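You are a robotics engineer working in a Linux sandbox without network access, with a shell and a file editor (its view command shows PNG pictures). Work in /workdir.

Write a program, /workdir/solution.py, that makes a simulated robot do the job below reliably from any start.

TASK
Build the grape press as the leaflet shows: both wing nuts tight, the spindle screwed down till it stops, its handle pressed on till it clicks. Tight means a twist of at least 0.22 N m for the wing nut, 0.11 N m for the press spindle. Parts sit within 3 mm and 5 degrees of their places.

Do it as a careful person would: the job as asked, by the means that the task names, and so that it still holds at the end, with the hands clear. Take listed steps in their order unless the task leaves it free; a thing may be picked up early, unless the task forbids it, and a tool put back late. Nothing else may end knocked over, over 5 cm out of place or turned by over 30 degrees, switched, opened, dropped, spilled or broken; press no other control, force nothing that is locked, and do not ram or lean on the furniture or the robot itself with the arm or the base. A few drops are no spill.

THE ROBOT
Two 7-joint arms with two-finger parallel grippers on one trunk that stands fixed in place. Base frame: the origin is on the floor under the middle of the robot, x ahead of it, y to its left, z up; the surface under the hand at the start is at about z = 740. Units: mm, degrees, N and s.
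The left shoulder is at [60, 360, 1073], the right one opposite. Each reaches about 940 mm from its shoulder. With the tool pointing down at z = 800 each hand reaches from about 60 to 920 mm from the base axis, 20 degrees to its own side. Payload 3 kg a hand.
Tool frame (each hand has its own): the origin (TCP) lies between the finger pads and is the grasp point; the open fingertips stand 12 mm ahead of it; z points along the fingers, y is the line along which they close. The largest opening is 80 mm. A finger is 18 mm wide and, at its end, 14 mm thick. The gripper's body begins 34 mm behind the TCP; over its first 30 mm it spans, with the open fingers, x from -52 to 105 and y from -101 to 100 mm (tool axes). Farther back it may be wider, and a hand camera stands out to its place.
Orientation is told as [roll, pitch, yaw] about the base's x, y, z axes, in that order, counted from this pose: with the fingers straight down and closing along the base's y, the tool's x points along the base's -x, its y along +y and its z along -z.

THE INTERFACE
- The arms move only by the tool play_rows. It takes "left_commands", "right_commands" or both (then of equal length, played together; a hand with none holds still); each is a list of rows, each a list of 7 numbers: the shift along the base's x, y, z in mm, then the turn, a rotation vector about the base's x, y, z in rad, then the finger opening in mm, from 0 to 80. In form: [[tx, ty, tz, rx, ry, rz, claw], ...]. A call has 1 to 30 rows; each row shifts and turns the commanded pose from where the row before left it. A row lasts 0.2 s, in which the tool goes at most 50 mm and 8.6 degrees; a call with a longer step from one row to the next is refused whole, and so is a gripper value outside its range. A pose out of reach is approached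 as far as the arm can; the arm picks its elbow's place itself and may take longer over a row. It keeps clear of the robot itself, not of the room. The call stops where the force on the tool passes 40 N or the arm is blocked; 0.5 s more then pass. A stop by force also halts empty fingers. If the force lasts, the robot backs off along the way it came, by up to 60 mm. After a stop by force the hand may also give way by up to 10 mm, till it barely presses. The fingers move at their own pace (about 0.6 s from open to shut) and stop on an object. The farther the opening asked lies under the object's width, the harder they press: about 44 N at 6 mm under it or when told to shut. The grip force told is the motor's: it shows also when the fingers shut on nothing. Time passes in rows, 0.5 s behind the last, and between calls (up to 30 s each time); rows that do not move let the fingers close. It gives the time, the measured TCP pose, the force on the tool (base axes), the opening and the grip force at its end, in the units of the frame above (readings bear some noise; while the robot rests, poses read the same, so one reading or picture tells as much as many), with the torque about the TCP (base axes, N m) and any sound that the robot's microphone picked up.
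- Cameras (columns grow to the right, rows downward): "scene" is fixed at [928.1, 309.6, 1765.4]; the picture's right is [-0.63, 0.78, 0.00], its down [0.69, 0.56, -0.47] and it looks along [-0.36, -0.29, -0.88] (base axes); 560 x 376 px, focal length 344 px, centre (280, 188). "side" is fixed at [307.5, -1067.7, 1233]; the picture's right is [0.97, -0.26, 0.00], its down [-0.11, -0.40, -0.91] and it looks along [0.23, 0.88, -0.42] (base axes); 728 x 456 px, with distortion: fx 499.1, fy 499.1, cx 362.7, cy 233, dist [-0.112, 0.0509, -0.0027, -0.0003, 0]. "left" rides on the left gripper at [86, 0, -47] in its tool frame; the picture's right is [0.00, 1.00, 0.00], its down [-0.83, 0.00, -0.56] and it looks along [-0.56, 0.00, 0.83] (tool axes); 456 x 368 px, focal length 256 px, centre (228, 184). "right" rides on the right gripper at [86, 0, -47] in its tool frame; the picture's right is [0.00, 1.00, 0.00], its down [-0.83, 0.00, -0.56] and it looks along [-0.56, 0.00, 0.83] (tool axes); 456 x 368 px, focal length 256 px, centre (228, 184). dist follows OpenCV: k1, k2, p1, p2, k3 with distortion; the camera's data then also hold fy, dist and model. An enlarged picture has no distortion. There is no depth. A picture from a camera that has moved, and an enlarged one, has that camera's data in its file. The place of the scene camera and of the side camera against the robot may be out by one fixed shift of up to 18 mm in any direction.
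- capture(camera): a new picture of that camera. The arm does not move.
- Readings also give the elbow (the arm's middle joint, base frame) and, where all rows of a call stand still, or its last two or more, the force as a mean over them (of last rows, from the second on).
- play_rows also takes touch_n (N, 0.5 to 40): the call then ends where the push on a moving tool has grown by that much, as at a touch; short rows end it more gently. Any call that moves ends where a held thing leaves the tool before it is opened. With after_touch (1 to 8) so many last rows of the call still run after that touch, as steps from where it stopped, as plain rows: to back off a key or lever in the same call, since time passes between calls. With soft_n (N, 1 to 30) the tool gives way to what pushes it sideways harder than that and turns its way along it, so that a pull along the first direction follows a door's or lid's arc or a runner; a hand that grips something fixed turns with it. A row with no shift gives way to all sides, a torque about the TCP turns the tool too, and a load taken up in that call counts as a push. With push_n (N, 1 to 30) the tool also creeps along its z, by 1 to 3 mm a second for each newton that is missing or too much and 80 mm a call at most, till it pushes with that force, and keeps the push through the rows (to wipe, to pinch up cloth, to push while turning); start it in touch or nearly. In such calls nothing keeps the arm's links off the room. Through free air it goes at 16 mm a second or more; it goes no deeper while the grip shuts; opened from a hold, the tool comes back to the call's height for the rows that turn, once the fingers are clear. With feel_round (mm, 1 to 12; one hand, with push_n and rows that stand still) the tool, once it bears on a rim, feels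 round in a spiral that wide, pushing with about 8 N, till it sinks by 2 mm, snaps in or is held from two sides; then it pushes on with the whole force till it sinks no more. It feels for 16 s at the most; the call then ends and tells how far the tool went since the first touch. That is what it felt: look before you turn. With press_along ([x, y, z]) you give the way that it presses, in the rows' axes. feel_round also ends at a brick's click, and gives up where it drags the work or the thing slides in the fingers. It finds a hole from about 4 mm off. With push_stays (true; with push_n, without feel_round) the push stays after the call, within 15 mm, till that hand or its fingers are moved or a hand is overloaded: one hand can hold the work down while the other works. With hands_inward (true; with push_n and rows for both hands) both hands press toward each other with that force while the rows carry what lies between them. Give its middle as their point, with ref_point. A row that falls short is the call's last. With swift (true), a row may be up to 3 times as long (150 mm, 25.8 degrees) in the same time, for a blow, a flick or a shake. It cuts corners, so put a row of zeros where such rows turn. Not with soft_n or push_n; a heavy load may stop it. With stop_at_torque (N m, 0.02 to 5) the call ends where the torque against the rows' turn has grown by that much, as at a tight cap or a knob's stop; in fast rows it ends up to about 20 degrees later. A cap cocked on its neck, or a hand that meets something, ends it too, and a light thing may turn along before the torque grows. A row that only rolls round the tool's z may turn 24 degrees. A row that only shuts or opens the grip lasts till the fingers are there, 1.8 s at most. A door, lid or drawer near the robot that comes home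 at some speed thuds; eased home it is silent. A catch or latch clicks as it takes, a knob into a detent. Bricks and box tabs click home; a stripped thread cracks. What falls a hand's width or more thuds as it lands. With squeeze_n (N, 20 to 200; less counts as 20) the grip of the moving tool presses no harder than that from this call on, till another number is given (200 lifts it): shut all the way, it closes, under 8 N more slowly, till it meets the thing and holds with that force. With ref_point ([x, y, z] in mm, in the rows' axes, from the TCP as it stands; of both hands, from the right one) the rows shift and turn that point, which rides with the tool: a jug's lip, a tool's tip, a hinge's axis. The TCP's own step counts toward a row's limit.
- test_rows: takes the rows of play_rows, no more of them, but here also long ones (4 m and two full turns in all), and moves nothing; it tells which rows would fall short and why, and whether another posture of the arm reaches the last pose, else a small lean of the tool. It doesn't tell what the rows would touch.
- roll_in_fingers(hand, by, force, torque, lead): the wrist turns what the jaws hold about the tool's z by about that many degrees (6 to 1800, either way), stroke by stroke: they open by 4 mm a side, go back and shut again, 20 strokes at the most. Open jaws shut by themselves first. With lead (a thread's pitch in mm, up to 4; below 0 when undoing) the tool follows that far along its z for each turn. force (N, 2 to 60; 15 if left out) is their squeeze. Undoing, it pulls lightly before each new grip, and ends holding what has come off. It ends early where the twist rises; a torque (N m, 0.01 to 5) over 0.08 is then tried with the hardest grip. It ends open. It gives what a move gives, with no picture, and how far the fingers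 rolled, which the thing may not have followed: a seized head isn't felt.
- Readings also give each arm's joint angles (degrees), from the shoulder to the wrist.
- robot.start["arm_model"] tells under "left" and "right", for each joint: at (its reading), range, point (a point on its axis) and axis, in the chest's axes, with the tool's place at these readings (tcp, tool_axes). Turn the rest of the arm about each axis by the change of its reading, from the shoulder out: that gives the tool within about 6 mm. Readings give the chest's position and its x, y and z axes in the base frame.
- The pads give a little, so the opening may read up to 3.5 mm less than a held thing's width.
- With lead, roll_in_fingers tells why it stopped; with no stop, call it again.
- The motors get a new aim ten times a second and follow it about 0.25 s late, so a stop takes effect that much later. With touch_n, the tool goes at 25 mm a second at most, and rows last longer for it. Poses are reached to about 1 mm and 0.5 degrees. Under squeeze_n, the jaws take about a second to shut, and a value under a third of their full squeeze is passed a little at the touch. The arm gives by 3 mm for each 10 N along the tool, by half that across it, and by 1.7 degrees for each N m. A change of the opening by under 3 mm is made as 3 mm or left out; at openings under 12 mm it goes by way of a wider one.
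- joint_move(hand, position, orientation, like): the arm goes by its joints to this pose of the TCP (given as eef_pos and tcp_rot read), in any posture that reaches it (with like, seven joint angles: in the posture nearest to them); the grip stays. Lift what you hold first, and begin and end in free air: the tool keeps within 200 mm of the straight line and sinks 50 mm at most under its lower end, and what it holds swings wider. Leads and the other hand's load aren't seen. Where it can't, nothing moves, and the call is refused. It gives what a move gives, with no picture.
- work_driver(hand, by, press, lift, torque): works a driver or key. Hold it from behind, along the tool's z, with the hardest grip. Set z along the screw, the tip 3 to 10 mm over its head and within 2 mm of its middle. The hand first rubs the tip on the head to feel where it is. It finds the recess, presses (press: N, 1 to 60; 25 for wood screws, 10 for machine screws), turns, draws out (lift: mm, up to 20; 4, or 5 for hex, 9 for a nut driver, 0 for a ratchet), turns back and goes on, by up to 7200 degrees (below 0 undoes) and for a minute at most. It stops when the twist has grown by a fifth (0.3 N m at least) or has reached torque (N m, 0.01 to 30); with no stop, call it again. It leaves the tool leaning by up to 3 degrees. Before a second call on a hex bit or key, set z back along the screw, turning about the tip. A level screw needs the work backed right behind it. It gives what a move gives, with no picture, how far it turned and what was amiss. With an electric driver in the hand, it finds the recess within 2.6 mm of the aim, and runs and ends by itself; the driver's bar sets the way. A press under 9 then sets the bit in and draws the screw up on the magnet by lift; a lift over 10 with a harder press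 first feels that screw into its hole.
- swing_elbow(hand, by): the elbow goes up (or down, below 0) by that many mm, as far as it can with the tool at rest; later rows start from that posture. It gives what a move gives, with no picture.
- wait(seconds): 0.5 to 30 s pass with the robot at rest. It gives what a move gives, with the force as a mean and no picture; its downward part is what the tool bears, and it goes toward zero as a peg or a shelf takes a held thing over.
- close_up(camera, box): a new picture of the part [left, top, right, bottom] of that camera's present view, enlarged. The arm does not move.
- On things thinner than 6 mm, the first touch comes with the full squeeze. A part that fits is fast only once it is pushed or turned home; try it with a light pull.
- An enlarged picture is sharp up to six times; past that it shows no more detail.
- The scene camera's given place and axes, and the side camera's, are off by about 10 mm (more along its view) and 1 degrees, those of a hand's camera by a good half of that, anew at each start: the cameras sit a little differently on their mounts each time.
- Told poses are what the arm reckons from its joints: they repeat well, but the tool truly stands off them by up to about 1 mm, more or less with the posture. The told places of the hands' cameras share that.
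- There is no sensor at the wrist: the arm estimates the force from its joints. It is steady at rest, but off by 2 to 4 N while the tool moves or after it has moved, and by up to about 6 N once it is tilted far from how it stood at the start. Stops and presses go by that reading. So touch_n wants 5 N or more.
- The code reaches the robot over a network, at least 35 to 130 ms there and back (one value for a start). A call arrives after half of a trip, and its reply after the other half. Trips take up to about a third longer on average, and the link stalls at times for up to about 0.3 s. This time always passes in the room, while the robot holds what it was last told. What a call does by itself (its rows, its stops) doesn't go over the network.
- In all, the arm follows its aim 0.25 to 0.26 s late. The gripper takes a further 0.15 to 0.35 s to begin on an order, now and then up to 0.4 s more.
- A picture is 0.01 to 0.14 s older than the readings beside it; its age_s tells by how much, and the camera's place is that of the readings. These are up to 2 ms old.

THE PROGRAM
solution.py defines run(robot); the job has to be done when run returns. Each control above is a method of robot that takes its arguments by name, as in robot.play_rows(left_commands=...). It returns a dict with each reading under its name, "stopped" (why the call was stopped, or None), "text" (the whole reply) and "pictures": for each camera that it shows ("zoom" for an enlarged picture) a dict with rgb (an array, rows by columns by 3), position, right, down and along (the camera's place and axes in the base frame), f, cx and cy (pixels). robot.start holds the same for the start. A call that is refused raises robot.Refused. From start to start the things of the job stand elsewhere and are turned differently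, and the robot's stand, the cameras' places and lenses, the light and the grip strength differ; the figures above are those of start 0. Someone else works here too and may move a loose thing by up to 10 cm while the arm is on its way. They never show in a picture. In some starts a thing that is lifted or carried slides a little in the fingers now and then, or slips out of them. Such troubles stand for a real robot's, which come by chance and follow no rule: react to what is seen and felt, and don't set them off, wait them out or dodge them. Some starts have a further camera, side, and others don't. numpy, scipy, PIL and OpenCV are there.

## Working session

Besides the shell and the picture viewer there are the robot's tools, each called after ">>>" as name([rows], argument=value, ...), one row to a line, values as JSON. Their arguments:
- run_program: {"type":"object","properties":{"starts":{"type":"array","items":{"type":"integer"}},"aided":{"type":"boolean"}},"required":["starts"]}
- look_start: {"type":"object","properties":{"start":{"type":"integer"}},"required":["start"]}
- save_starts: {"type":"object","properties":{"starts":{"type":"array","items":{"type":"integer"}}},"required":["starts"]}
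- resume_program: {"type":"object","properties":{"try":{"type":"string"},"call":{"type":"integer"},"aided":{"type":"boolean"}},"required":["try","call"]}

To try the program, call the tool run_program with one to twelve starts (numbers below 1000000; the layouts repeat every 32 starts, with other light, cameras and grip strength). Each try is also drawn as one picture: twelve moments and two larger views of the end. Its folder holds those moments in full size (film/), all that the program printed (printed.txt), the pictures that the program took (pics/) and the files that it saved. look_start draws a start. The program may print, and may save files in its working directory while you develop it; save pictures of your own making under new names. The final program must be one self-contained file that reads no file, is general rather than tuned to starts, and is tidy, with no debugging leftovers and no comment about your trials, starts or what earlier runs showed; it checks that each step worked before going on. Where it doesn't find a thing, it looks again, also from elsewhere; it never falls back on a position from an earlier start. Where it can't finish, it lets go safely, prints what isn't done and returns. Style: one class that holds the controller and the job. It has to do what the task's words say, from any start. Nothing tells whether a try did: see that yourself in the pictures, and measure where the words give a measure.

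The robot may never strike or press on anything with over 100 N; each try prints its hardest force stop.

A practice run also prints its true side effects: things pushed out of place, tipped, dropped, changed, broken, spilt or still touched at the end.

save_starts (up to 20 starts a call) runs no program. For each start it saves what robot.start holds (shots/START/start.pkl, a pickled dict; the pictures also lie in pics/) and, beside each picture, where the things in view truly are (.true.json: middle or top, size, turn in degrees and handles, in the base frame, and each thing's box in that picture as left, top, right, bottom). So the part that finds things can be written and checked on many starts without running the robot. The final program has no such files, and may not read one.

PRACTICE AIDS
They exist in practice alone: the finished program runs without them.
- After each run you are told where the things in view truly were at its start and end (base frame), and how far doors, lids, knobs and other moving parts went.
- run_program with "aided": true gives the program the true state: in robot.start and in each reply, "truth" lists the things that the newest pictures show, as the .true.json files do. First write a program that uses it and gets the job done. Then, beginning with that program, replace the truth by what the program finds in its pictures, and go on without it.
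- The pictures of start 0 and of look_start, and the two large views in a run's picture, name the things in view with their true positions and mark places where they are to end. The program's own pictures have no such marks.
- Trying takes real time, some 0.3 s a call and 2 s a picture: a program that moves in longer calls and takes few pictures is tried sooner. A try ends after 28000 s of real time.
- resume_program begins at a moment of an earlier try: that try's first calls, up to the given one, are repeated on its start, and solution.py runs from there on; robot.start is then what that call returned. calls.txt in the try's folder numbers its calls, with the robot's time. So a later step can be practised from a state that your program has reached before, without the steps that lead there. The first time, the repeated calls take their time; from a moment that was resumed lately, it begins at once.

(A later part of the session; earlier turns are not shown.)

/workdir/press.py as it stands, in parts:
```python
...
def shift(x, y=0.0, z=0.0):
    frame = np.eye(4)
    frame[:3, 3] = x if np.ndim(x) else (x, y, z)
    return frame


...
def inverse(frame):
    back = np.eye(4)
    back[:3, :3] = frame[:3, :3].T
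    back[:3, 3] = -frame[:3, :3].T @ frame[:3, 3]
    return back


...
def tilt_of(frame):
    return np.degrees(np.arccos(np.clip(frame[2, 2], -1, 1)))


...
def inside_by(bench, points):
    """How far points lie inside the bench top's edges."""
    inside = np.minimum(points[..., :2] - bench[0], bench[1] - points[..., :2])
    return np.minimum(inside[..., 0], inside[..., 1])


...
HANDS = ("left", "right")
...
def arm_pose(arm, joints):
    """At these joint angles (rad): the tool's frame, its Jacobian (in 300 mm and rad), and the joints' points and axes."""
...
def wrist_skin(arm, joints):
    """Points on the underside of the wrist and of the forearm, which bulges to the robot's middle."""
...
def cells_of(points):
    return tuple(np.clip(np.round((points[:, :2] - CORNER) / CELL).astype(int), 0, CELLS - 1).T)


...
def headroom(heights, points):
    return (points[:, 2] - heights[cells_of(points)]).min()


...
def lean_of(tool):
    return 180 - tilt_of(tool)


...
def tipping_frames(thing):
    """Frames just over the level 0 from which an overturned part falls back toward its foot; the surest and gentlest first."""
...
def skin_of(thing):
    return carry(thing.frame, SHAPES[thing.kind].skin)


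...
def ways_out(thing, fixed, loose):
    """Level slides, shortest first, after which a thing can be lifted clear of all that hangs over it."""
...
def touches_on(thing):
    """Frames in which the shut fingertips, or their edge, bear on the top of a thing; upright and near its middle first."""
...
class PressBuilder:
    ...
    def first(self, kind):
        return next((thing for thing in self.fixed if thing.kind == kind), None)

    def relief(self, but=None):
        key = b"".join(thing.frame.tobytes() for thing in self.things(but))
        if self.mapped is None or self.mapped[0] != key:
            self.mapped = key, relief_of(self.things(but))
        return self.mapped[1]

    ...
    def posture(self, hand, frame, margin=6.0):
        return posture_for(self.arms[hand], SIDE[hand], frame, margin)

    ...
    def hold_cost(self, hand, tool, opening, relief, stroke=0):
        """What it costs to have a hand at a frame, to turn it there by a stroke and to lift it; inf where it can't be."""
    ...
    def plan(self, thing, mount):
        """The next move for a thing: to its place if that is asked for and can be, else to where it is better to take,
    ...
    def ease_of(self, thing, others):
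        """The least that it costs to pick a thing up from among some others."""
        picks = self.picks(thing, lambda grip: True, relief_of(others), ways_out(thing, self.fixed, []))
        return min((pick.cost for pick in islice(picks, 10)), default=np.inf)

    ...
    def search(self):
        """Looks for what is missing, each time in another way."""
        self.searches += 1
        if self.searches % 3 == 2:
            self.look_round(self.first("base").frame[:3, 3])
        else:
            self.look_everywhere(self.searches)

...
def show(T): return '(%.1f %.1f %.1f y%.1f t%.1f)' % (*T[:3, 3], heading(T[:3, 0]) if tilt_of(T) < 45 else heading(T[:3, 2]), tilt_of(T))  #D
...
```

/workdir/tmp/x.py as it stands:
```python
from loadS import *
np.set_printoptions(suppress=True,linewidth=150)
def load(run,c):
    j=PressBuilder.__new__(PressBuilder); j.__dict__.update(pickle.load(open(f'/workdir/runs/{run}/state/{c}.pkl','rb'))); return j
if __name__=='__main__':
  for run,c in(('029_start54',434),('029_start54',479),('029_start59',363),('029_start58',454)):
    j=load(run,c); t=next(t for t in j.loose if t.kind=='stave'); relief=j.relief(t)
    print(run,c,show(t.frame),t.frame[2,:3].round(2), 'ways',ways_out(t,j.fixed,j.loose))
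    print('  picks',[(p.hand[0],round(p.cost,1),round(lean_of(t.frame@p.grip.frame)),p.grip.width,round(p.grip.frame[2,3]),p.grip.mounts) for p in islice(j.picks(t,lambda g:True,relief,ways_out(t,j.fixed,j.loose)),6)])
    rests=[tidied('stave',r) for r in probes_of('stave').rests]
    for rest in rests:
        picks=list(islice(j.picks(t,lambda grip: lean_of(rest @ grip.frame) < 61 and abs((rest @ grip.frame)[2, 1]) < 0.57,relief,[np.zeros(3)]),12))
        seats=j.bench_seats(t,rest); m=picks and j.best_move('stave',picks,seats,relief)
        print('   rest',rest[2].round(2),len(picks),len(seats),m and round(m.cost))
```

```bash
cd /workdir; awk '$1>=780 && $1<=2057' runs/035_start99/log.txt | grep -E 'plan|TROUBLE|found' | cut -c1-150 | head -40; echo; awk '$1>=710 && $1<=1300' runs/035_start96/log.txt | grep -E 'plan|TROUBLE|found' | cut -c1-150 | awk 'NR%3!=2' | head -30
```

```text
783 1091 TROUBLE dropped for practice @move_part>move_part
818 1116 found beam (553.6 -81.8 755.4 y24.7 t89.7) 0.64 free
818 1116 plan beam (553.6 -81.8 755.4 y24.7 t89.7) left lean 0 slide [0. 0. 0.] w18 /38 to (516.1 -171.1 767.5 y-0.1 t52.2) cost 34
827 1131 plan beam (553.5 -81.7 755.5 y24.7 t90.0) left lean 0 slide [0. 0. 0.] w18 /38 to (516.0 -171.1 767.7 y-0.1 t52.5) cost 34
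887 1207 found beam (525.0 -172.3 757.0 y-0.8 t90.0) 0.63 
887 1207 plan beam (525.0 -172.3 757.0 y-0.8 t90.0) right lean 8 slide [0. 0. 0.] w18 /38 to (567.3 -266.4 767.5 y-30.0 t52.5) cost 29
904 1232 plan beam (524.9 -172.2 757.0 y-0.8 t90.0) right lean 8 slide [0. 0. 0.] w18 /38 to (567.3 -266.4 767.5 y-30.0 t52.5) cost 29
956 1289 found beam (572.9 -270.0 757.0 y-30.1 t90.0) 0.69 
956 1289 plan beam (572.9 -270.0 757.0 y-30.1 t90.0) right lean 0 slide [0. 0. 0.] w18 /38 to (535.1 -171.2 767.5 y180.0 t52.5) cost 28
968 1309 plan beam (572.9 -269.9 757.0 y-30.1 t90.0) right lean 0 slide [0. 0. 0.] w18 /38 to (535.1 -171.2 767.5 y180.0 t52.5) cost 28
1020 1368 found beam (526.2 -170.7 757.0 y179.2 t90.0) 0.61 
1020 1368 plan beam (526.2 -170.7 757.0 y179.2 t90.0) right lean 8 slide [0. 0. 0.] w18 /38 to (670.8 -187.9 767.5 y-60.0 t52.5) cost 29
1034 1392 plan beam (526.1 -170.4 757.0 y179.2 t90.0) right lean 8 slide [0. 0. 0.] w18 /38 to (670.8 -187.9 767.5 y-60.0 t52.5) cost 29
1086 1451 found beam (672.9 -193.1 757.0 y-60.1 t90.0) 0.72 
1086 1451 plan beam (672.9 -193.1 757.0 y-60.1 t90.0) right lean 0 slide [0. 0. 0.] w18 /38 to (535.1 -221.2 767.5 y180.0 t52.5) cost 27
1097 1471 plan beam (672.9 -193.0 757.0 y-60.1 t90.0) right lean 0 slide [0. 0. 0.] w18 /38 to (535.1 -221.2 767.5 y180.0 t52.5) cost 27
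1149 1529 found beam (527.4 -218.6 756.0 y179.6 t89.9) 0.66 free
1149 1529 plan beam (527.4 -218.6 756.0 y179.6 t89.9) right lean 0 slide [0. 0. 0.] w18 /38 to (535.1 -121.2 767.6 y179.9 t52.4) cost 29
1160 1549 plan beam (527.3 -218.3 757.0 y179.6 t90.0) right lean 0 slide [0. 0. 0.] w18 /38 to (535.1 -121.2 767.5 y180.0 t52.5) cost 29
1207 1602 found beam (526.2 -121.6 756.1 y-178.5 t90.1) 0.65 free
1207 1602 plan beam (526.2 -121.6 756.1 y-178.5 t90.1) right lean 0 slide [0. 0. 0.] w18 /37 to (535.1 -221.2 767.6 y179.9 t52.6) cost 28
1221 1624 plan beam (526.3 -121.5 755.8 y-178.5 t90.3) right lean 0 slide [0. 0. 0.] w18 /37 to (535.1 -221.2 767.7 y179.9 t52.8) cost 28
1273 1680 found beam (530.1 -221.7 757.0 y-179.5 t90.0) 0.60 
1273 1680 plan beam (530.1 -221.7 757.0 y-179.5 t90.0) left lean 0 slide [0. 0. 0.] w18 /38 to (516.0 -121.2 767.5 y-0.0 t52.5) cost 29
1287 1703 plan beam (530.1 -221.4 757.0 y-179.5 t90.0) left lean 0 slide [0. 0. 0.] w18 /38 to (516.0 -121.2 767.5 y-0.0 t52.5) cost 29
1356 1798 found beam (525.7 -123.4 757.0 y-1.0 t90.0) 0.66 
1356 1798 plan beam (525.7 -123.4 757.0 y-1.0 t90.0) right lean 8 slide [0. 0. 0.] w18 /38 to (535.1 -221.2 767.5 y180.0 t52.5) cost 30
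1373 1824 plan beam (525.7 -123.2 756.0 y-1.0 t89.9) right lean 7 slide [0. 0. 0.] w18 /38 to (535.1 -221.2 767.5 y180.0 t52.4) cost 30
1422 1879 found beam (527.2 -222.6 757.0 y176.9 t90.0) 0.63 
1422 1879 plan beam (527.2 -222.6 757.0 y176.9 t90.0) right lean 0 slide [0. 0. 0.] w18 /38 to (535.1 -121.2 767.5 y180.0 t52.5) cost 28
1437 1903 plan beam (527.2 -222.4 757.0 y177.0 t90.0) right lean 0 slide [0. 0. 0.] w18 /38 to (535.1 -121.2 767.5 y180.0 t52.5) cost 28
1483 1955 found beam (523.8 -121.0 756.2 y-179.9 t90.3) 0.64 free
1483 1955 plan beam (523.8 -121.0 756.2 y-179.9 t90.3) right lean 0 slide [0. 0. 0.] w18 /37 to (535.1 -221.2 767.6 y180.0 t52.8) cost 28
1497 1978 plan beam (523.7 -120.9 757.0 y-179.9 t90.0) right lean 0 slide [0. 0. 0.] w18 /37 to (535.1 -221.2 767.5 y180.0 t52.5) cost 28
1560 2045 found beam (528.7 -220.7 757.0 y178.5 t90.0) 0.61 
1560 2045 plan beam (528.7 -220.7 757.0 y178.5 t90.0) right lean 0 slide [0. 0. 0.] w18 /38 to (535.1 -121.2 767.5 y-180.0 t52.5) cost 28
1577 2071 plan beam (528.9 -220.6 755.9 y178.5 t90.1) right lean 0 slide [0. 0. 0.] w18 /37 to (535.1 -121.2 767.5 y180.0 t52.6) cost 28
1639 2138 found beam (526.5 -121.1 757.0 y179.8 t90.0) 0.60 
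1639 2138 plan beam (526.5 -121.1 757.0 y179.8 t90.0) right lean 0 slide [0. 0. 0.] w18 /38 to (535.1 -221.2 767.5 y180.0 t52.5) cost 28
1653 2162 plan beam (526.5 -120.6 757.0 y179.8 t90.0) right lean 0 slide [0. 0. 0.] w18 /38 to (535.1 -221.2 767.5 y180.0 t52.5) cost 28

713 967 TROUBLE dropped for practice @move_part>move_part
748 995 plan ram (787.3 53.7 782.2 y0.7 t106.8) left lean 0 slide [-23.   9.   0.] DRAG
757 1013 plan ram (787.3 54.0 782.4 y0.8 t106.9) left lean 0 slide [-23.   9.   0.] DRAG
794 1049 plan ram (789.8 47.7 782.4 y8.5 t112.4) left lean 20 slide [-19.  16.   0.] DRAG
803 1068 plan ram (789.8 47.7 782.4 y8.4 t112.4) left lean 20 slide [-19.  16.   0.] DRAG
840 1103 plan ram (788.5 60.3 781.4 y5.7 t111.8) left lean 0 slide [-23.   9.   0.] DRAG
852 1123 plan ram (788.6 60.3 781.6 y5.8 t111.9) left lean 0 slide [-23.   9.   0.] DRAG
892 1162 plan ram (789.1 60.3 781.4 y7.3 t111.8) left lean 0 slide [-23.   9.   0.] DRAG
904 1183 plan ram (789.0 60.5 781.5 y7.3 t111.8) left lean 0 slide [-23.   9.   0.] DRAG
941 1219 plan ram (790.4 60.4 781.3 y8.1 t111.8) left lean 0 slide [-23.   9.   0.] DRAG
954 1242 plan ram (790.4 60.4 781.5 y8.1 t111.8) left lean 0 slide [-23.   9.   0.] DRAG
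991 1278 plan ram (790.5 60.7 781.4 y9.1 t109.7) left lean 17 slide [0. 0. 0.] w22 /15 to (569.4 357.6 782.4 y34.5 t112.4) cost 34
1003 1299 plan ram (790.5 60.8 781.6 y9.2 t109.8) left lean 17 slide [0. 0. 0.] w22 /15 to (569.4 357.6 782.4 y34.5 t112.4) cost 34
1034 1350 plan ram (568.1 361.0 782.4 y32.7 t112.4) left lean 60 slide [0. 0. 0.] w22 /53 to (700.7 379.1 740.0 y180.0 t0.0) cost 23
1059 1392 plan ram (700.7 378.2 740.0 y0.0 t0.0) left lean 0 slide [0. 0. 0.] w22 /0 to (636.7 -99.9 803.7 y30.0 t0.0) cost 6
1112 1474 plan sleeve (655.4 -244.6 740.0 y0.0 t0.0) right lean 15 slide [0. 0. 0.] w23 /15 to (636.6 -197.9 861.0 y-75.0 t0.0) cost 16
1135 1512 plan sleeve (778.4 -16.5 740.0 y-0.0 t0.0) left lean 30 slide [0. 0. 0.] w23 /30 to (636.7 -1.9 861.0 y-0.0 t0.0) cost 20
1178 1585 plan spindle (450.2 -357.3 766.8 y-11.2 t102.2) right lean 20 slide [0. 0. 0.] w27 /1 to (767.0 -281.5 746.6 y-112.5 t83.4) cost 10
1203 1626 plan beam (447.4 -313.1 740.0 y-81.7 t0.0) left lean 0 slide [0. 0. 0.] w34 /0 to (636.7 -99.9 890.5 y-90.0 t0.0) cost 5
1248 1701 TROUBLE dropped for practice @move_part>move_part
1294 1747 found nut (470.5 -210.6 748.3 y117.3 t97.6) 0.61 free
```

```bash
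cd /workdir; cat tmp/tr.sh; for r in 116:350:353 116:427:430 116:499:502 102:323:326 104:333:336; do IFS=: read n a b <<< $r; echo "## $n"; awk -v a=$a -v b=$b '$1>=a && $1<=b' runs/035_start$n/trace.txt | cut -c1-200; done; grep -B3 'fingers missed' runs/035_start10[24]/log.txt | cut -c1-190
```

```text
#!/bin/bash
# tr.sh RUN FROM TO : trace and log
r=/workdir/runs/$1
(awk -v a=$2 -v b=$3 '$1>=a && $1<=b' $r/trace.txt | sed -E "s/play_rows //; s/_commands//; s/[{}']//g; s/ T\[[^]]*\]//; s/stopped in row ([0-9]+) \([a-z]+ hand\): /STOP\1 /; s/\| None//; s/, /,/g" | cut -c1-175; awk -v a=$2 -v b=$3 '$1>=a && $1<=b {print $1".5", "  >>", $0}' $r/log.txt | cut -c1-175) | sort -n -s -k1,1
## 116
350 435.5 play_rows {'left_commands': 1} | [739.4, 63.6, 867.9] [0.1, 14.8, 45.5] F[-0.2, 2.4, -1.5] T[-0.33, 0.01, 0.13] gap 22.0 J[29, 54, -14, 67, 26, 69, 54] | None
351 438.1 play_rows {'left_commands': 8, 'touch_n': 8} | [739.8, 64.1, 831.7] [0.1, 14.9, 45.5] F[1.7, 1.4, -2.6] T[-0.22, 0.31, 0.14] gap 22.0 J[29, 57, -13, 66, 27, 66, 54] | None
352 439.3 play_rows {'left_commands': 1} | [739.8, 64.1, 831.8] [0.1, 14.9, 45.5] F[1.7, 1.6, -2.6] T[-0.22, 0.33, 0.14] gap 12.4 J[29, 57, -13, 66, 27, 66, 54] | None
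353 440.5 play_rows {'left_commands': 1} | [739.8, 64.1, 831.8] [0.1, 14.9, 45.5] F[1.6, 1.5, -2.7] T[-0.24, 0.3, 0.15] gap 21.6 J[29, 57, -13, 66, 27, 66, 54] | None
## 116
427 541.3 play_rows {'left_commands': 1} | [740.0, 63.5, 868.7] [-0.1, -15.2, -134.4] F[0.9, 1.6, -2.7] T[-0.23, 0.26, -0.04] gap 23.2 J[13, 53, 12, 67, 4, 67, -116] | None
428 543.9 play_rows {'left_commands': 8, 'touch_n': 8} | [740.0, 63.6, 832.5] [-0.1, -15.2, -134.4] F[0.7, 0.7, -1.8] T[-0.07, 0.08, 0.06] gap 23.2 J[13, 57, 12, 67, 4, 64, -116] | None
429 545.1 play_rows {'left_commands': 1} | [740.0, 63.7, 832.6] [-0.1, -15.2, -133.9] F[0.7, 0.9, -1.7] T[-0.03, 0.15, 0.09] gap 12.4 J[13, 56, 12, 67, 4, 64, -116] | None
430 546.4 play_rows {'left_commands': 1} | [740.0, 63.7, 832.6] [-0.1, -15.2, -133.9] F[0.7, 1.0, -1.7] T[-0.03, 0.16, 0.08] gap 21.6 J[13, 56, 12, 67, 4, 64, -116] | None
## 116
499 636.8 play_rows {'left_commands': 1} | [740.6, 63.3, 869.5] [0.2, -14.7, -135.0] F[0.8, 2.8, -2.7] T[-0.33, 0.24, -0.01] gap 22.0 J[15, 53, 9, 67, 7, 66, -118] | None
500 639.4 play_rows {'left_commands': 8, 'touch_n': 8} | [740.3, 63.2, 833.6] [0.2, -14.7, -134.9] F[0.8, 2.2, -1.0] T[-0.24, 0.21, 0.04] gap 22.0 J[15, 56, 9, 67, 7, 63, -118] | None
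501 640.6 play_rows {'left_commands': 1} | [740.4, 62.9, 834.5] [0.2, -14.7, -134.9] F[1.1, 1.7, 1.1] T[-0.25, 0.23, 0.05] gap 4.8 J[15, 56, 9, 67, 7, 64, -118] | None
502 642.9 play_rows {'left_commands': 7, 'touch_n': 16} | [739.9, 63.5, 863.3] [0.2, -14.7, -134.9] F[0.6, 2.8, -3.1] T[-0.38, 0.21, -0.04] gap 4.8 J[14, 53, 9, 68, 6, 66, -117] | None
## 102
323 405.1 play_rows {'right_commands': 1} | [473.3, 201.6, 868.6] [0.0, 15.0, 138.5] F[-0.5, -1.2, -0.6] T[0.19, -0.25, -0.17] gap 22.9 J[52, 41, 5, 88, -23, 55, -68] | None
324 407.6 play_rows {'right_commands': 8, 'touch_n': 8} | [473.2, 201.3, 832.3] [-0.1, 15.0, 138.5] F[-0.2, -0.2, -0.9] T[0.22, -0.18, 0.03] gap 22.9 J[52, 45, 5, 88, -24, 52, -67] | None
325 409.0 play_rows {'right_commands': 1} | [473.2, 201.3, 832.3] [-0.1, 15.0, 138.5] F[-0.2, 0.1, -1.1] T[0.21, -0.2, 0.01] gap 12.5 J[52, 45, 5, 88, -24, 52, -67] | None
326 410.1 play_rows {'right_commands': 1} | [473.1, 201.3, 832.3] [-0.1, 15.0, 138.5] F[-0.1, 0.2, -1.1] T[0.18, -0.19, 0.01] gap 21.6 J[52, 45, 5, 88, -24, 52, -67] | None
## 104
333 423.4 play_rows {'left_commands': 1} | [370.6, -35.8, 868.0] [-0.1, 15.0, -13.5] F[0.0, -0.6, -0.3] T[0.14, 0.03, 0.15] gap 22.9 J[43, 17, 7, 128, 9, 48, 29] | None
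334 425.9 play_rows {'left_commands': 8, 'touch_n': 8} | [371.3, -36.0, 831.3] [-0.1, 15.0, -13.5] F[-0.3, 1.4, 1.0] T[-0.15, -0.13, 0.22] gap 22.9 J[45, 21, 4, 127, 10, 44, 28] | None
335 427.1 play_rows {'left_commands': 1} | [371.4, -36.0, 831.4] [-0.1, 15.0, -13.5] F[-0.3, 1.4, 1.2] T[-0.12, -0.14, 0.21] gap 12.7 J[45, 21, 4, 127, 10, 44, 28] | None
336 428.2 play_rows {'left_commands': 1} | [371.4, -36.0, 831.4] [-0.1, 15.0, -13.5] F[-0.2, 1.3, 1.0] T[-0.15, -0.11, 0.2] gap 21.7 J[45, 21, 4, 127, 10, 44, 28] | None
runs/035_start102/log.txt-319 398 MOUNTED stave
runs/035_start102/log.txt-319 398 plan stave (473.0 199.6 740.0 y138.5 t0.0) right lean 15 slide [0. 0. 0.] w6 /15 to (456.0 -47.0 782.0 y22.4 t0.0) cost 10
runs/035_start102/log.txt-322 404 confirm stave 0.65 d[0.1 1.4 0.0|-0.0 -0.0 0.1] far 0.66 d[0.1 1.4 0.0|-0.0 -0.0 0.0]
runs/035_start102/log.txt:325 409 TROUBLE the fingers missed the stave @move_part>move_part
--
runs/035_start104/log.txt-329 414 MOUNTED stave
runs/035_start104/log.txt-329 414 plan stave (369.9 -36.2 740.0 y-13.6 t0.0) left lean 15 slide [0. 0. 0.] w6 /15 to (517.7 -146.1 782.0 y157.5 t0.0) cost 10
runs/035_start104/log.txt-332 422 confirm stave 0.65 d[0.7 -0.0 0.0|0.0 0.0 0.0] far 0.65 d[0.7 -0.0 0.0|0.0 0.0 0.0]
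runs/035_start104/log.txt:335 427 TROUBLE the fingers missed the stave @move_part>move_part
```

```bash
cd /workdir; for r in 116:767:778 116:818:828 116:911:922 96:757:766; do IFS=: read n a b <<< $r; echo "## $n"; awk -v a=$a -v b=$b '$1>=a && $1<=b' runs/035_start$n/trace.txt | cut -c1-230 | sed -E 's/ J\[[^]]*\]//; s/_commands//' | grep -A2 -B1 push_n; done; grep -A4 -E '^== (77[2-4])$' runs/035_start116/text.txt | cut -c1-300 | head -20
```

```text
## 116
771 938.9 play_rows {'left': 12, 'touch_n': 8} | [859.6, 83.3, 785.4] [-0.2, -20.0, -30.0] F[1.3, 2.2, -0.9] T[-0.21, 0.15, -0.12] gap 0.0 | stopped in row 12 (left hand): the force on the t
772 943.2 play_rows {'left': 30, 'push_n': 10, 'press_along': [0, 0, -1]} | [833.0, 106.3, 774.2] [-0.2, -20.2, -29.9] F[0.9, 2.8, 0.0] T[-0.29, 0.22, -0.2] gap 0.0 | stopped in row 19 (left
773 945.8 play_rows {'left': 10} | [832.0, 106.6, 918.8] [-0.2, -20.2, -29.9] F[0.5, 2.3, -4.0] T[-0.25, -0.01, -0.21] gap 0.0 | None
774 949.7 play_rows {'left': 13} | [685.5, 5.2, 998.0] [0.2, -10.1, 30.0] F[2.0, 3.5, -1.5] T[-0.19, 0.17, -0.04] gap 80.0 | None
## 116
822 1007.2 play_rows {'left': 14, 'touch_n': 8} | [824.7, 71.2, 770.1] [0.0, -35.1, -59.9] F[0.7, 2.1, -0.5] T[-0.18, 0.22, -0.27] gap 0.0 | stopped in row 14 (left hand): the force on the to
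823 1009.4 play_rows {'left': 14, 'push_n': 10, 'press_along': [0, 0, -1]} | [824.0, 73.6, 770.4] [0.5, -35.5, -60.2] F[0.7, 1.7, -1.4] T[-0.17, 0.08, -0.16] gap 0.0 | stopped in row 8 (left 
824 1012.2 play_rows {'left': 11} | [823.1, 73.4, 928.6] [0.4, -35.4, -60.1] F[1.7, 3.4, -1.6] T[-0.38, 0.2, -0.37] gap 0.0 | None
825 1015.7 play_rows {'left': 11} | [827.8, 229.2, 997.5] [0.1, -10.0, -90.0] F[-0.1, 2.1, -0.2] T[-0.29, 0.01, 0.01] gap 80.0 | None
## 116
919 1135.2 play_rows {'left': 13, 'touch_n': 8} | [825.7, 68.6, 769.8] [-0.2, 50.0, 119.9] F[1.1, 1.3, -2.3] T[-0.28, 0.15, -0.33] gap 0.0 | stopped in row 13 (left hand): the force on the too
920 1138.7 play_rows {'left': 14, 'push_n': 10, 'press_along': [0, 0, -1]} | [812.4, 89.9, 760.8] [-0.2, 50.0, 119.9] F[0.9, 1.2, 0.1] T[0.09, 0.23, -0.28] gap 0.0 | None
921 1141.5 play_rows {'left': 11} | [812.7, 89.6, 918.9] [-0.1, 49.9, 119.9] F[0.2, 0.1, -2.3] T[-0.11, 0.25, -0.31] gap 0.0 | None
922 1146.6 play_rows {'left': 19} | [692.8, -4.9, 997.3] [0.2, -9.9, 30.0] F[0.6, 3.0, -1.8] T[-0.26, 0.11, -0.12] gap 80.0 | None
## 96
761 1025.4 play_rows {'left': 7, 'touch_n': 8} | [796.1, 62.2, 833.2] [-0.6, -0.1, 30.0] F[0.1, 0.5, 4.9] T[-0.3, 0.01, -0.08] gap 0.0 | None
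762 1028.8 play_rows {'left': 14, 'push_n': 10, 'press_along': [0, 0, -1]} | [773.4, 70.6, 833.3] [-0.7, -0.2, 30.0] F[-0.6, 0.5, 9.5] T[-0.25, 0.17, -0.08] gap 0.0 | None
763 1030.4 play_rows {'left': 5} | [771.1, 71.1, 896.6] [-0.3, 0.1, 30.0] F[-1.1, -0.3, -0.3] T[-0.08, 0.03, -0.16] gap 0.0 | None
764 1031.3 play_rows {'left': 1} | [773.6, 70.3, 904.0] [-0.7, 0.0, 30.0] F[-1.0, -0.9, -1.2] T[-0.06, 0.07, -0.11] gap 0.0 | None
== 772
left joints allow a turn about the tool's z of: [210.0, -160.0]
the left forearm leant on something, up to 25 N
stops so far: 1
stopped in row 19 (left hand): the arm was blocked (forearm on something outside); the commanded pose is now the measured one
== 773
left joints allow a turn about the tool's z of: [210.0, -150.0]
stops so far: 1
== 774
left joints allow a turn about the tool's z of: [280.0, -80.0]
stops so far: 1
== 775
left joints allow a turn about the tool's z of: [280.0, -80.0]
```

```bash
cd /workdir; grep -c -E 'leant|blocked' runs/035*/text.txt runs/034*/text.txt runs/030*/text.txt runs/029*/text.txt | grep -v ':0'; grep -B3 -E 'leant|blocked' runs/035*/text.txt | grep -E '==|leant|blocked' | cut -c1-160 | sed 's/runs.035_start//; s/.text.txt//' | head -40; cd tmp; cat > fa.py <<'EOF'
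from x import *
import re,glob
run=sys.argv[1]
T={int(l.split()[0]):l for l in open(f'/workdir/runs/{run}/trace.txt')}
S=sorted(int(f.split('/')[-1][:-4]) for f in glob.glob(f'/workdir/runs/{run}/state/*.pkl'))
for c in map(int,sys.argv[2:]):
    j=load(run,max(s for s in S if s<c)); l=T[c]; hand='left' if 'left' in l.split('|')[0] else 'right'
    J=np.radians(eval(re.search(r' J(\[[^]]*\])',l)[1])); arm=j.arms[hand]; f,_,pts,axes=arm_pose(arm,J); easy=j.posture(hand,f)
    back, inward = -axes[4] * np.sign(axes[4] @ (pts[5] - pts[3])), axes[5] * -np.sign(arm.axes[5, 1] * arm.shoulder[1])
    print(c,hand,np.degrees(J).round(),'easy',np.degrees(easy).round(),'wrist',pts[5].round(),'elbow',pts[3].round())
    for name,q in(('real',J),('easy',easy)):
        w=wrist_skin(arm,q); h=w[:,2]-j.relief()[1][cells_of(w)]; k=h.argmin(); print('   ',name,'headroom %.0f'%h[k],w[k].round(),'ball',k//48, 'h3 %.0f'%headroom(j.relief()[3],w))
    for t in j.fixed:
        if t.kind in('base','leaflet'):
            p=skin_of(t); d,_=cKDTree(wrist_skin(arm,J)).query(p); q=p[d.argmin()]; print('   ',t.kind,'nearest %.0f'%d.min(),q.round(),'back %.0f inward %.0f other %.0f'%((q-pts[5])@back,(q-pts[5])@inward,(q-pts[5])@np.cross(back,inward)))
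EOF
python fa.py 035_start116 771 772 822 823
```

```text
runs/035_start109/text.txt:3
runs/035_start116/text.txt:9
109-== 1420
109:the right forearm leant on something, up to 46 N
109:stopped in row 10 (right hand): the arm was blocked (forearm on something outside); the commanded pose is now the measured one
109-== 1421
109:the right forearm leant on something, up to 5 N
116-== 772
116:the left forearm leant on something, up to 25 N
116:stopped in row 19 (left hand): the arm was blocked (forearm on something outside); the commanded pose is now the measured one
116-== 823
116:the left forearm leant on something, up to 23 N
116:stopped in row 8 (left hand): the arm was blocked (hand on something outside); the commanded pose is now the measured one
116-== 824
116:the left forearm leant on something, up to 9 N
116-== 867
116:the left forearm leant on something, up to 34 N
116:stopped in row 14 (left hand): the arm was blocked; the commanded pose is now the measured one
116-== 868
116:the left forearm leant on something, up to 34 N
116:stopped in row 8 (left hand): the arm was blocked (hand on something outside); the commanded pose is now the measured one
771 left [ 23.  73.  -9.  50.  18.  39. -20.] easy [ 17.  72.   2.  51.   3.  38. -14.] wrist [717. 136. 950.] elbow [ 365.  245. 1087.]
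    real headroom 46 [633.  93. 972.] ball 3 h3 23
    easy headroom 27 [636.  93. 953.] ball 3 h3 -5
    base nearest 25 [641.  97. 922.] back 38 inward 49 other -66
    leaflet nearest 191 [931. 153. 828.] back -237 inward -69 other 14
772 left [ 23.  65.  -7.  67.  20.  30. -24.] easy [ 16.  65.   3.  68.   4.  29. -16.] wrist [687. 147. 939.] elbow [ 359.  244. 1132.]
    real headroom -9 [645.  95. 917.] ball 1 h3 -31
    easy headroom 14 [637. 104. 940.] ball 1 h3 -36
    base nearest 1 [639. 101. 922.] back 15 inward 48 other -47
    leaflet nearest 212 [920. 159. 808.] back -253 inward -58 other 62
822 left [  5.  68.  21.  69.  18.  22. -66.] easy [  6.  68.  19.  69.  22.  22. -68.] wrist [681. 158. 916.] elbow [ 378.  303. 1120.]
    real headroom -1 [635.  98. 925.] ball 2 h3 -28
    easy headroom 1 [638.  96. 927.] ball 2 h3 -26
    base nearest 3 [634.  98. 923.] back 11 inward 54 other -53
    leaflet nearest 206 [906. 172. 784.] back -225 inward -74 other 112
823 left [  4.  67.  22.  70.  18.  21. -67.] easy [  6.  66.  20.  70.  23.  22. -69.] wrist [681. 161. 924.] elbow [ 378.  307. 1126.]
    real headroom 8 [636. 102. 934.] ball 2 h3 -20
    easy headroom 11 [639.  99. 937.] ball 2 h3 -17
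    base nearest 11 [637. 101. 923.] back 4 inward 49 other -56
    leaflet nearest 209 [911. 172. 792.] back -228 inward -72 other 114
```

```bash
cd /workdir; tmp/tr.sh 035_start109 1369 1470 | grep -E '>>|^141[89]|^142[012] ' | cut -c1-190; cd tmp; python fa.py 035_start109 1420; python fa.py 035_start116 867
```

```text
1369.5   >> 1369 2016 DROP handle from (100.2 -154.5 146.3 y89.6 t8.7)
1372.5   >> 1372 2020 TROUBLE dropped for practice @move_part>move_part
1404.5   >> 1404 2045 found handle (562.7 -330.9 750.9 y70.5 t89.1) 0.73 free
1404.5   >> 1404 2045 plan handle (562.7 -330.9 750.9 y70.5 t89.1) right lean 14 slide [0. 0. 0.] w14 /38 to (679.7 -325.9 761.2 y31.8 t36.9) cost 32
1416.5   >> 1416 2066 inspect handle 0.71 (562.7 -330.9 750.9 y70.5 t89.1) -> (562.8 -331.0 751.9 y70.5 t90.0) 3 
1416.5   >> 1416 2066 plan handle (562.8 -331.0 751.9 y70.5 t90.0) right lean 15 slide [0. 0. 0.] w14 /37 to (679.7 -326.0 761.3 y31.9 t37.8) cost 32
1419.5   >> 1419 2075 confirm handle 0.71 d[0.0 0.2 0.0|-0.0 -0.0 0.0] far 0.71 d[-0.0 0.3 0.0|-0.0 0.0 0.0]
1420 2078.5 right: 10,touch_n: 8 | [619.2,-334.8,770.9] [-14.3,1.2,-21.8] F[1.9,0.2,-2.0] gap 30.4 J[18,35,-13,118,-7,36,35] | STOP10 the arm was blocked (forearm on something
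1420.5   >> 1420 2078 TROUBLE something is in the way to the handle @move_part>move_part
1421 2081.6 right: 9,touch_n: 25 | [618.6,-334.9,820.3] [-14.3,1.3,-21.7] F[-0.9,0.3,-2.8] gap 30.4 J[19,29,-14,119,-8,41,34] 
1422 2085.1 right: 14 | [482.1,-255.8,997.6] [-0.1,-9.8,-29.7] F[-0.2,1.0,-1.8] gap 80.0 J[26,-17,-11,150,-16,40,57] 
1460.5   >> 1460 2109 plan handle (562.8 -331.0 751.9 y70.5 t90.0) right lean 15 slide [0. 0. 0.] w14 /37 to (721.1 -400.1 761.3 y-58.1 t37.8) cost 37
1420 right [ 18.  35. -13. 118.  -7.  36.  35.] easy [ 11.  34.  -6. 118. -14.  37.  39.] wrist [ 555. -308.  987.] elbow [ 301. -301. 1286.]
    real headroom 14 [ 516. -200.  947.] ball 2 h3 -13
    easy headroom 19 [ 536. -222.  929.] ball 2 h3 -11
    base nearest 13 [ 538. -202.  922.] back -43 inward 117 other 13
    leaflet nearest 324 [826. -56. 812.] back -269 inward 210 other -226
867 left [  1.  69.  26.  69.   9.  22. -62.] easy [  6.  67.  19.  68.  22.  23. -69.] wrist [685. 169. 918.] elbow [ 381.  318. 1117.]
    real headroom 40 [632.  98. 966.] ball 3 h3 -27
    easy headroom 8 [642. 101. 934.] ball 2 h3 -20
    base nearest 8 [636. 102. 922.] back 5 inward 62 other -55
    leaflet nearest 202 [906. 185. 784.] back -220 inward -93 other 101
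```

```bash
cd /workdir/tmp; cat > nb.py <<'EOF'
from x import *
import glob
def before(run,c):
    return load(run,max(s for s in (int(f.split('/')[-1][:-4]) for f in glob.glob(f'/workdir/runs/{run}/state/*.pkl')) if s<=c))
if __name__=='__main__':
  for run,c in (('035_start99',2104),('035_start115',1242),('035_start97',900)):
    j=before(run,c); t=next(t for t in j.loose if t.kind=='nut'); relief=j.relief(t); T=time.time()
    print(run,show(inverse(j.first('base').frame)@t.frame),'base',show(j.first('base').frame),'ways',ways_out(t,j.fixed,j.loose),'ease',j.ease_of(t,j.fixed))
    touches=[(h,round(lean_of(tool)),round(j.hold_cost(h,tool,0,relief),1)) for tool in touches_on(t) for h in HANDS if j.hold_cost(h,tool,0,relief)<np.inf]
    print('  touches',len(list(touches_on(t))),len(touches),touches[:10],'%.0fs'%(time.time()-T))
    for d in ((-45,0),(-75,0),(-110,0),(0,-110),(0,110),(-75,-75)):
        print('   ',d,j.ease_of(Item(kind='nut',frame=shift(*d,0)@t.frame),j.fixed),inside_by(j.bench,skin_of(t)+(*d,0)).min().round())
EOF
OMP_NUM_THREADS=1 python nb.py
```

```text
035_start99 (-145.3 -84.7 8.9 y-5.8 t97.1) base (686.6 49.8 740.0 y-0.0 t0.0) ways [array([0., 0., 0.])] ease 17.219570301073464
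  touches 684 301 [('left', 0, np.float64(0.0)), ('right', 0, np.float64(0.0)), ('left', 0, np.float64(4.0)), ('right', 0, np.float64(3.0)), ('left', 0, np.float64(6.0)), ('right', 0, np.float64(6.0)), ('left', 0, np.float64(0.0)), ('right', 0, np.float64(0.0)), ('left', 0, np.float64(4.1)), ('right', 0, np.float64(3.0))] 3s
    (-45, 0) 10.176373526028836 44.0
    (-75, 0) 10.176373526028836 14.0
    (-110, 0) 11.158024856225666 -21.0
    (0, -110) 10.176373526028836 89.0
    (0, 110) 15.245043224129919 89.0
    (-75, -75) 11.745104576115253 14.0
035_start115 (-148.4 -61.5 8.9 y36.1 t97.1) base (487.1 49.8 740.0 y-0.0 t0.0) ways [array([0., 0., 0.])] ease 14.117977812879946
  touches 834 250 [('left', 0, np.float64(8.5)), ('right', 0, np.float64(9.1)), ('left', 0, np.float64(2.5)), ('right', 0, np.float64(3.1)), ('left', 0, np.float64(9.6)), ('right', 0, np.float64(9.0)), ('left', 0, np.float64(5.9)), ('right', 0, np.float64(6.1)), ('left', 0, np.float64(2.9)), ('right', 0, np.float64(3.1))] 4s
    (-45, 0) 14.242717058422318 37.0
    (-75, 0) 14.804259919274681 7.0
    (-110, 0) 15.379549963502125 -28.0
    (0, -110) 10.64065007035726 82.0
    (0, 110) 28.126669762000734 82.0
    (-75, -75) 12.406141569826051 7.0
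035_start97 (-94.2 16.0 0.0 y-137.7 t0.0) base (536.7 99.4 740.0 y0.0 t0.0) ways [array([0., 8., 0.]), array([ 0., 16.,  0.]), array([-8.        , 13.85640646,  0.        ]), array([-13.85640646,   8.        ,   0.        ])] ease inf
  touches 654 0 [] 2s
    (-45, 0) 4.8 81.0
    (-75, 0) 1.7999999999999998 51.0
    (-110, 0) 0.0 16.0
    (0, -110) 15.200992661126323 126.0
    (0, 110) 11.930157490148083 126.0
    (-75, -75) 5.22353489176945 51.0
```

```bash
cd /workdir/tmp; cat > nb2.py <<'EOF'
from nb import *
for run,c in (('035_start99',2104),('035_start115',1242)):
    j=before(run,c); t=next(t for t in j.loose if t.kind=='nut'); relief=j.relief(t); T=time.time()
    print(run,t.frame[2,:3].round(2),'shunned',j.shunned,'balks',len(j.balks))
    print('  picks',[(p.hand[0],round(p.cost,1),round(lean_of(t.frame@p.grip.frame)),round((t.frame@p.grip.frame)[2,1],2),p.grip.width) for p in islice(j.picks(t,lambda g:True,relief,[np.zeros(3)]),12)])
    mtb=j.move_to_bench; bm=j.best_move
    def best_move(kind,picks,seats,relief):
        picks=list(picks); m=bm(kind,picks,seats,relief)
        if seats and seats[0].place is None: print('     picks',len(picks),'seats',len(seats),'tilt %.0f'%tilt_of(seats[0].frame),seats[0].tips,m and m.cost)
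        elif not seats: print('     no seats')
        return m
    j.best_move=best_move
    print('  tipping',len(tipping_frames(t)),j.plan(t,True))
EOF
OMP_NUM_THREADS=1 python nb2.py | uniq -c | head -40
```

```text
      1 035_start99 [ 0.13 -0.98 -0.12] shunned [] balks 0
      1   picks [('r', np.float64(18.2), 15, np.float64(0.01), 38), ('r', np.float64(18.2), 15, np.float64(-0.01), 38), ('r', np.float64(19.2), 23, np.float64(0.01), 38), ('r', np.float64(19.2), 23, np.float64(-0.01), 38), ('r', np.float64(17.2), 30, np.float64(0.01), 38), ('l', np.float64(20.2), 15, np.float64(0.01), 38), ('l', np.float64(20.2), 15, np.float64(-0.01), 38), ('r', np.float64(18.8), 38, np.float64(0.01), 38), ('l', np.float64(21.2), 23, np.float64(0.01), 38), ('l', np.float64(21.2), 23, np.float64(-0.01), 38), ('r', np.float64(17.9), 45, np.float64(0.01), 38), ('l', np.float64(19.2), 30, np.float64(0.01), 38)]
      1      picks 12 seats 120 tilt 97 False None
      1   tipping 45 None
      1 035_start115 [-0.25  0.96 -0.12] shunned [] balks 0
      1   picks [('l', np.float64(16.3), 2, np.float64(-0.03), 38), ('l', np.float64(20.0), 7, np.float64(-0.03), 38), ('l', np.float64(14.1), 8, np.float64(-0.03), 38), ('l', np.float64(16.8), 1, np.float64(0.01), 38), ('l', np.float64(22.1), 5, np.float64(0.09), 38), ('l', np.float64(20.7), 7, np.float64(0.01), 38), ('l', np.float64(14.8), 8, np.float64(0.01), 38), ('r', np.float64(18.3), 2, np.float64(-0.03), 38), ('r', np.float64(21.2), 7, np.float64(-0.03), 38), ('l', np.float64(17.3), 15, np.float64(0.01), 38), ('r', np.float64(17.0), 8, np.float64(-0.03), 38), ('r', np.float64(19.2), 1, np.float64(0.01), 38)]
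      1      picks 12 seats 120 tilt 97 False None
      1   tipping 45 None
```

```bash
cd /workdir; for n in 96 102 105 109 111 115 116 119; do echo "## $n"; awk '/DROP (nut|handle|beam)/{k=$4; on=1} on&&/MOUNTED/&&$4==k{on=0} on&&(/found/||/DROP/||/TROUBLE/)&&!/practice/{print}' runs/035_start$n/log.txt | sed -E 's/^([0-9]+) ([0-9]+) found (\w+) \([^t]*t([0-9]+)\.[0-9]\).*/\3:t\4/; s/^[0-9]+ ([0-9]+) DROP (\w+).*/| DROP@\1/; s/^[0-9]+ [0-9]+ TROUBLE (.{0,28}).*/[\1]/' | tr '\n' ' ' | cut -c1-600; echo; done
```

```text
## 96
| DROP@1697 nut:t97 

## 102
| DROP@1311 nut:t97 [the nut has slipped @move_pa] nut:t0 

## 105
| DROP@1187 beam:t89 beam:t89 beam:t129 [no beam can be picked up @mo] beam:t179 beam:t0 | DROP@2294 handle:t67 handle:t0 

## 109
| DROP@1526 nut:t0 | DROP@2016 handle:t89 [something is in the way to t] handle:t90 handle:t89 handle:t90 handle:t89 handle:t0 

## 111

## 115
| DROP@1603 nut:t97 [no nut can be picked up @mov] nut:t98 [no nut can be picked up @mov] nut:t97 [no nut can be picked up @mov] nut:t97 [no nut can be picked up @mov] nut:t98 [no nut can be picked up @mov] nut:t97 [no nut can be picked up @mov] nut:t97 [no nut can be picked up @mov] nut:t97 [no nut can be picked up @mov] nut:t98 [no nut can be picked up @mov] nut:t99 [no nut can be picked up @mov] nut:t97 [no nut can be picked up @mov] nut:t98 [no nut can be picked up @mov] nut:t97 [no nut can be picked up @mov] nut:t98 [no nut can be picked up @mov] nut:t97 [no nut can be picked up @mov] nut

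## 116
| DROP@1849 nut:t98 | DROP@2680 handle:t0 [stopped in row 8 (left hand)] handle:t0 

## 119
| DROP@1881 nut:t141 nut:t98 [the nut is not where it was ] nut:t98 nut:t0 
```

```bash
cd /workdir; ls; ls src tmp; wc -l src/*.py solution.py; cmp solution.py tmp/solution_033.py && echo same
```

```text
__pycache__
data
dev.py
lib.py
pics
press.py
runs
shots
solution.py
src
start0
tmp
tools_mont.py
src:
a_geom.py
b_shapes.py
c_vision.py
d_detect.py
e_arm.py
f_plan.py
g_robot.py
h_job.py
i_handle.py
j_run.py
z_dev.py

tmp:
__pycache__
a.txt
b.txt
beside.py
cal1.py
cal2.py
calib7.pkl
clip.py
col.py
dbg.py
dbg2.py
det.py
det_a.txt
det_b.txt
dropper.py
dropper2.py
e1.py
e2.py
e31.py
e32.py
e33.py
e40.py
e41.py
ed.py
fa.py
final.py
hold.py
hold2.py
k.py
load7.py
loadS.py
m.png
m1.py
m2.png
m3.png
mount7_left.pkl
mount7_right.pkl
n41.py
n41b.py
n41c.py
nb.py
nb2.py
none49stave.pkl
none49stave.png
none56sleeve.pkl
none56sleeve.png
o1.txt
o2.txt
p1.txt
p2.txt
plan1.py
press028.py
r1.txt
r2.txt
reach.py
rel.py
replay.py
rests.py
seats.py
shapefit.py
sm.py
solution_033.py
src_028
src_bak_030
src_bak_033
st.py
t1.py
t2.py
t3.py
t4.py
t5.py
t6.py
t7.py
tr.sh
unused.py
v1.py
why.py
wr.py
wrap.py
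wrap_drop.py
x.py
x2.py
   175 src/a_geom.py
    84 src/b_shapes.py
   265 src/c_vision.py
   280 src/d_detect.py
   137 src/e_arm.py
   242 src/f_plan.py
   390 src/g_robot.py
   203 src/h_job.py
   270 src/i_handle.py
   125 src/j_run.py
    23 src/z_dev.py
  2138 solution.py
  4332 total
same
```

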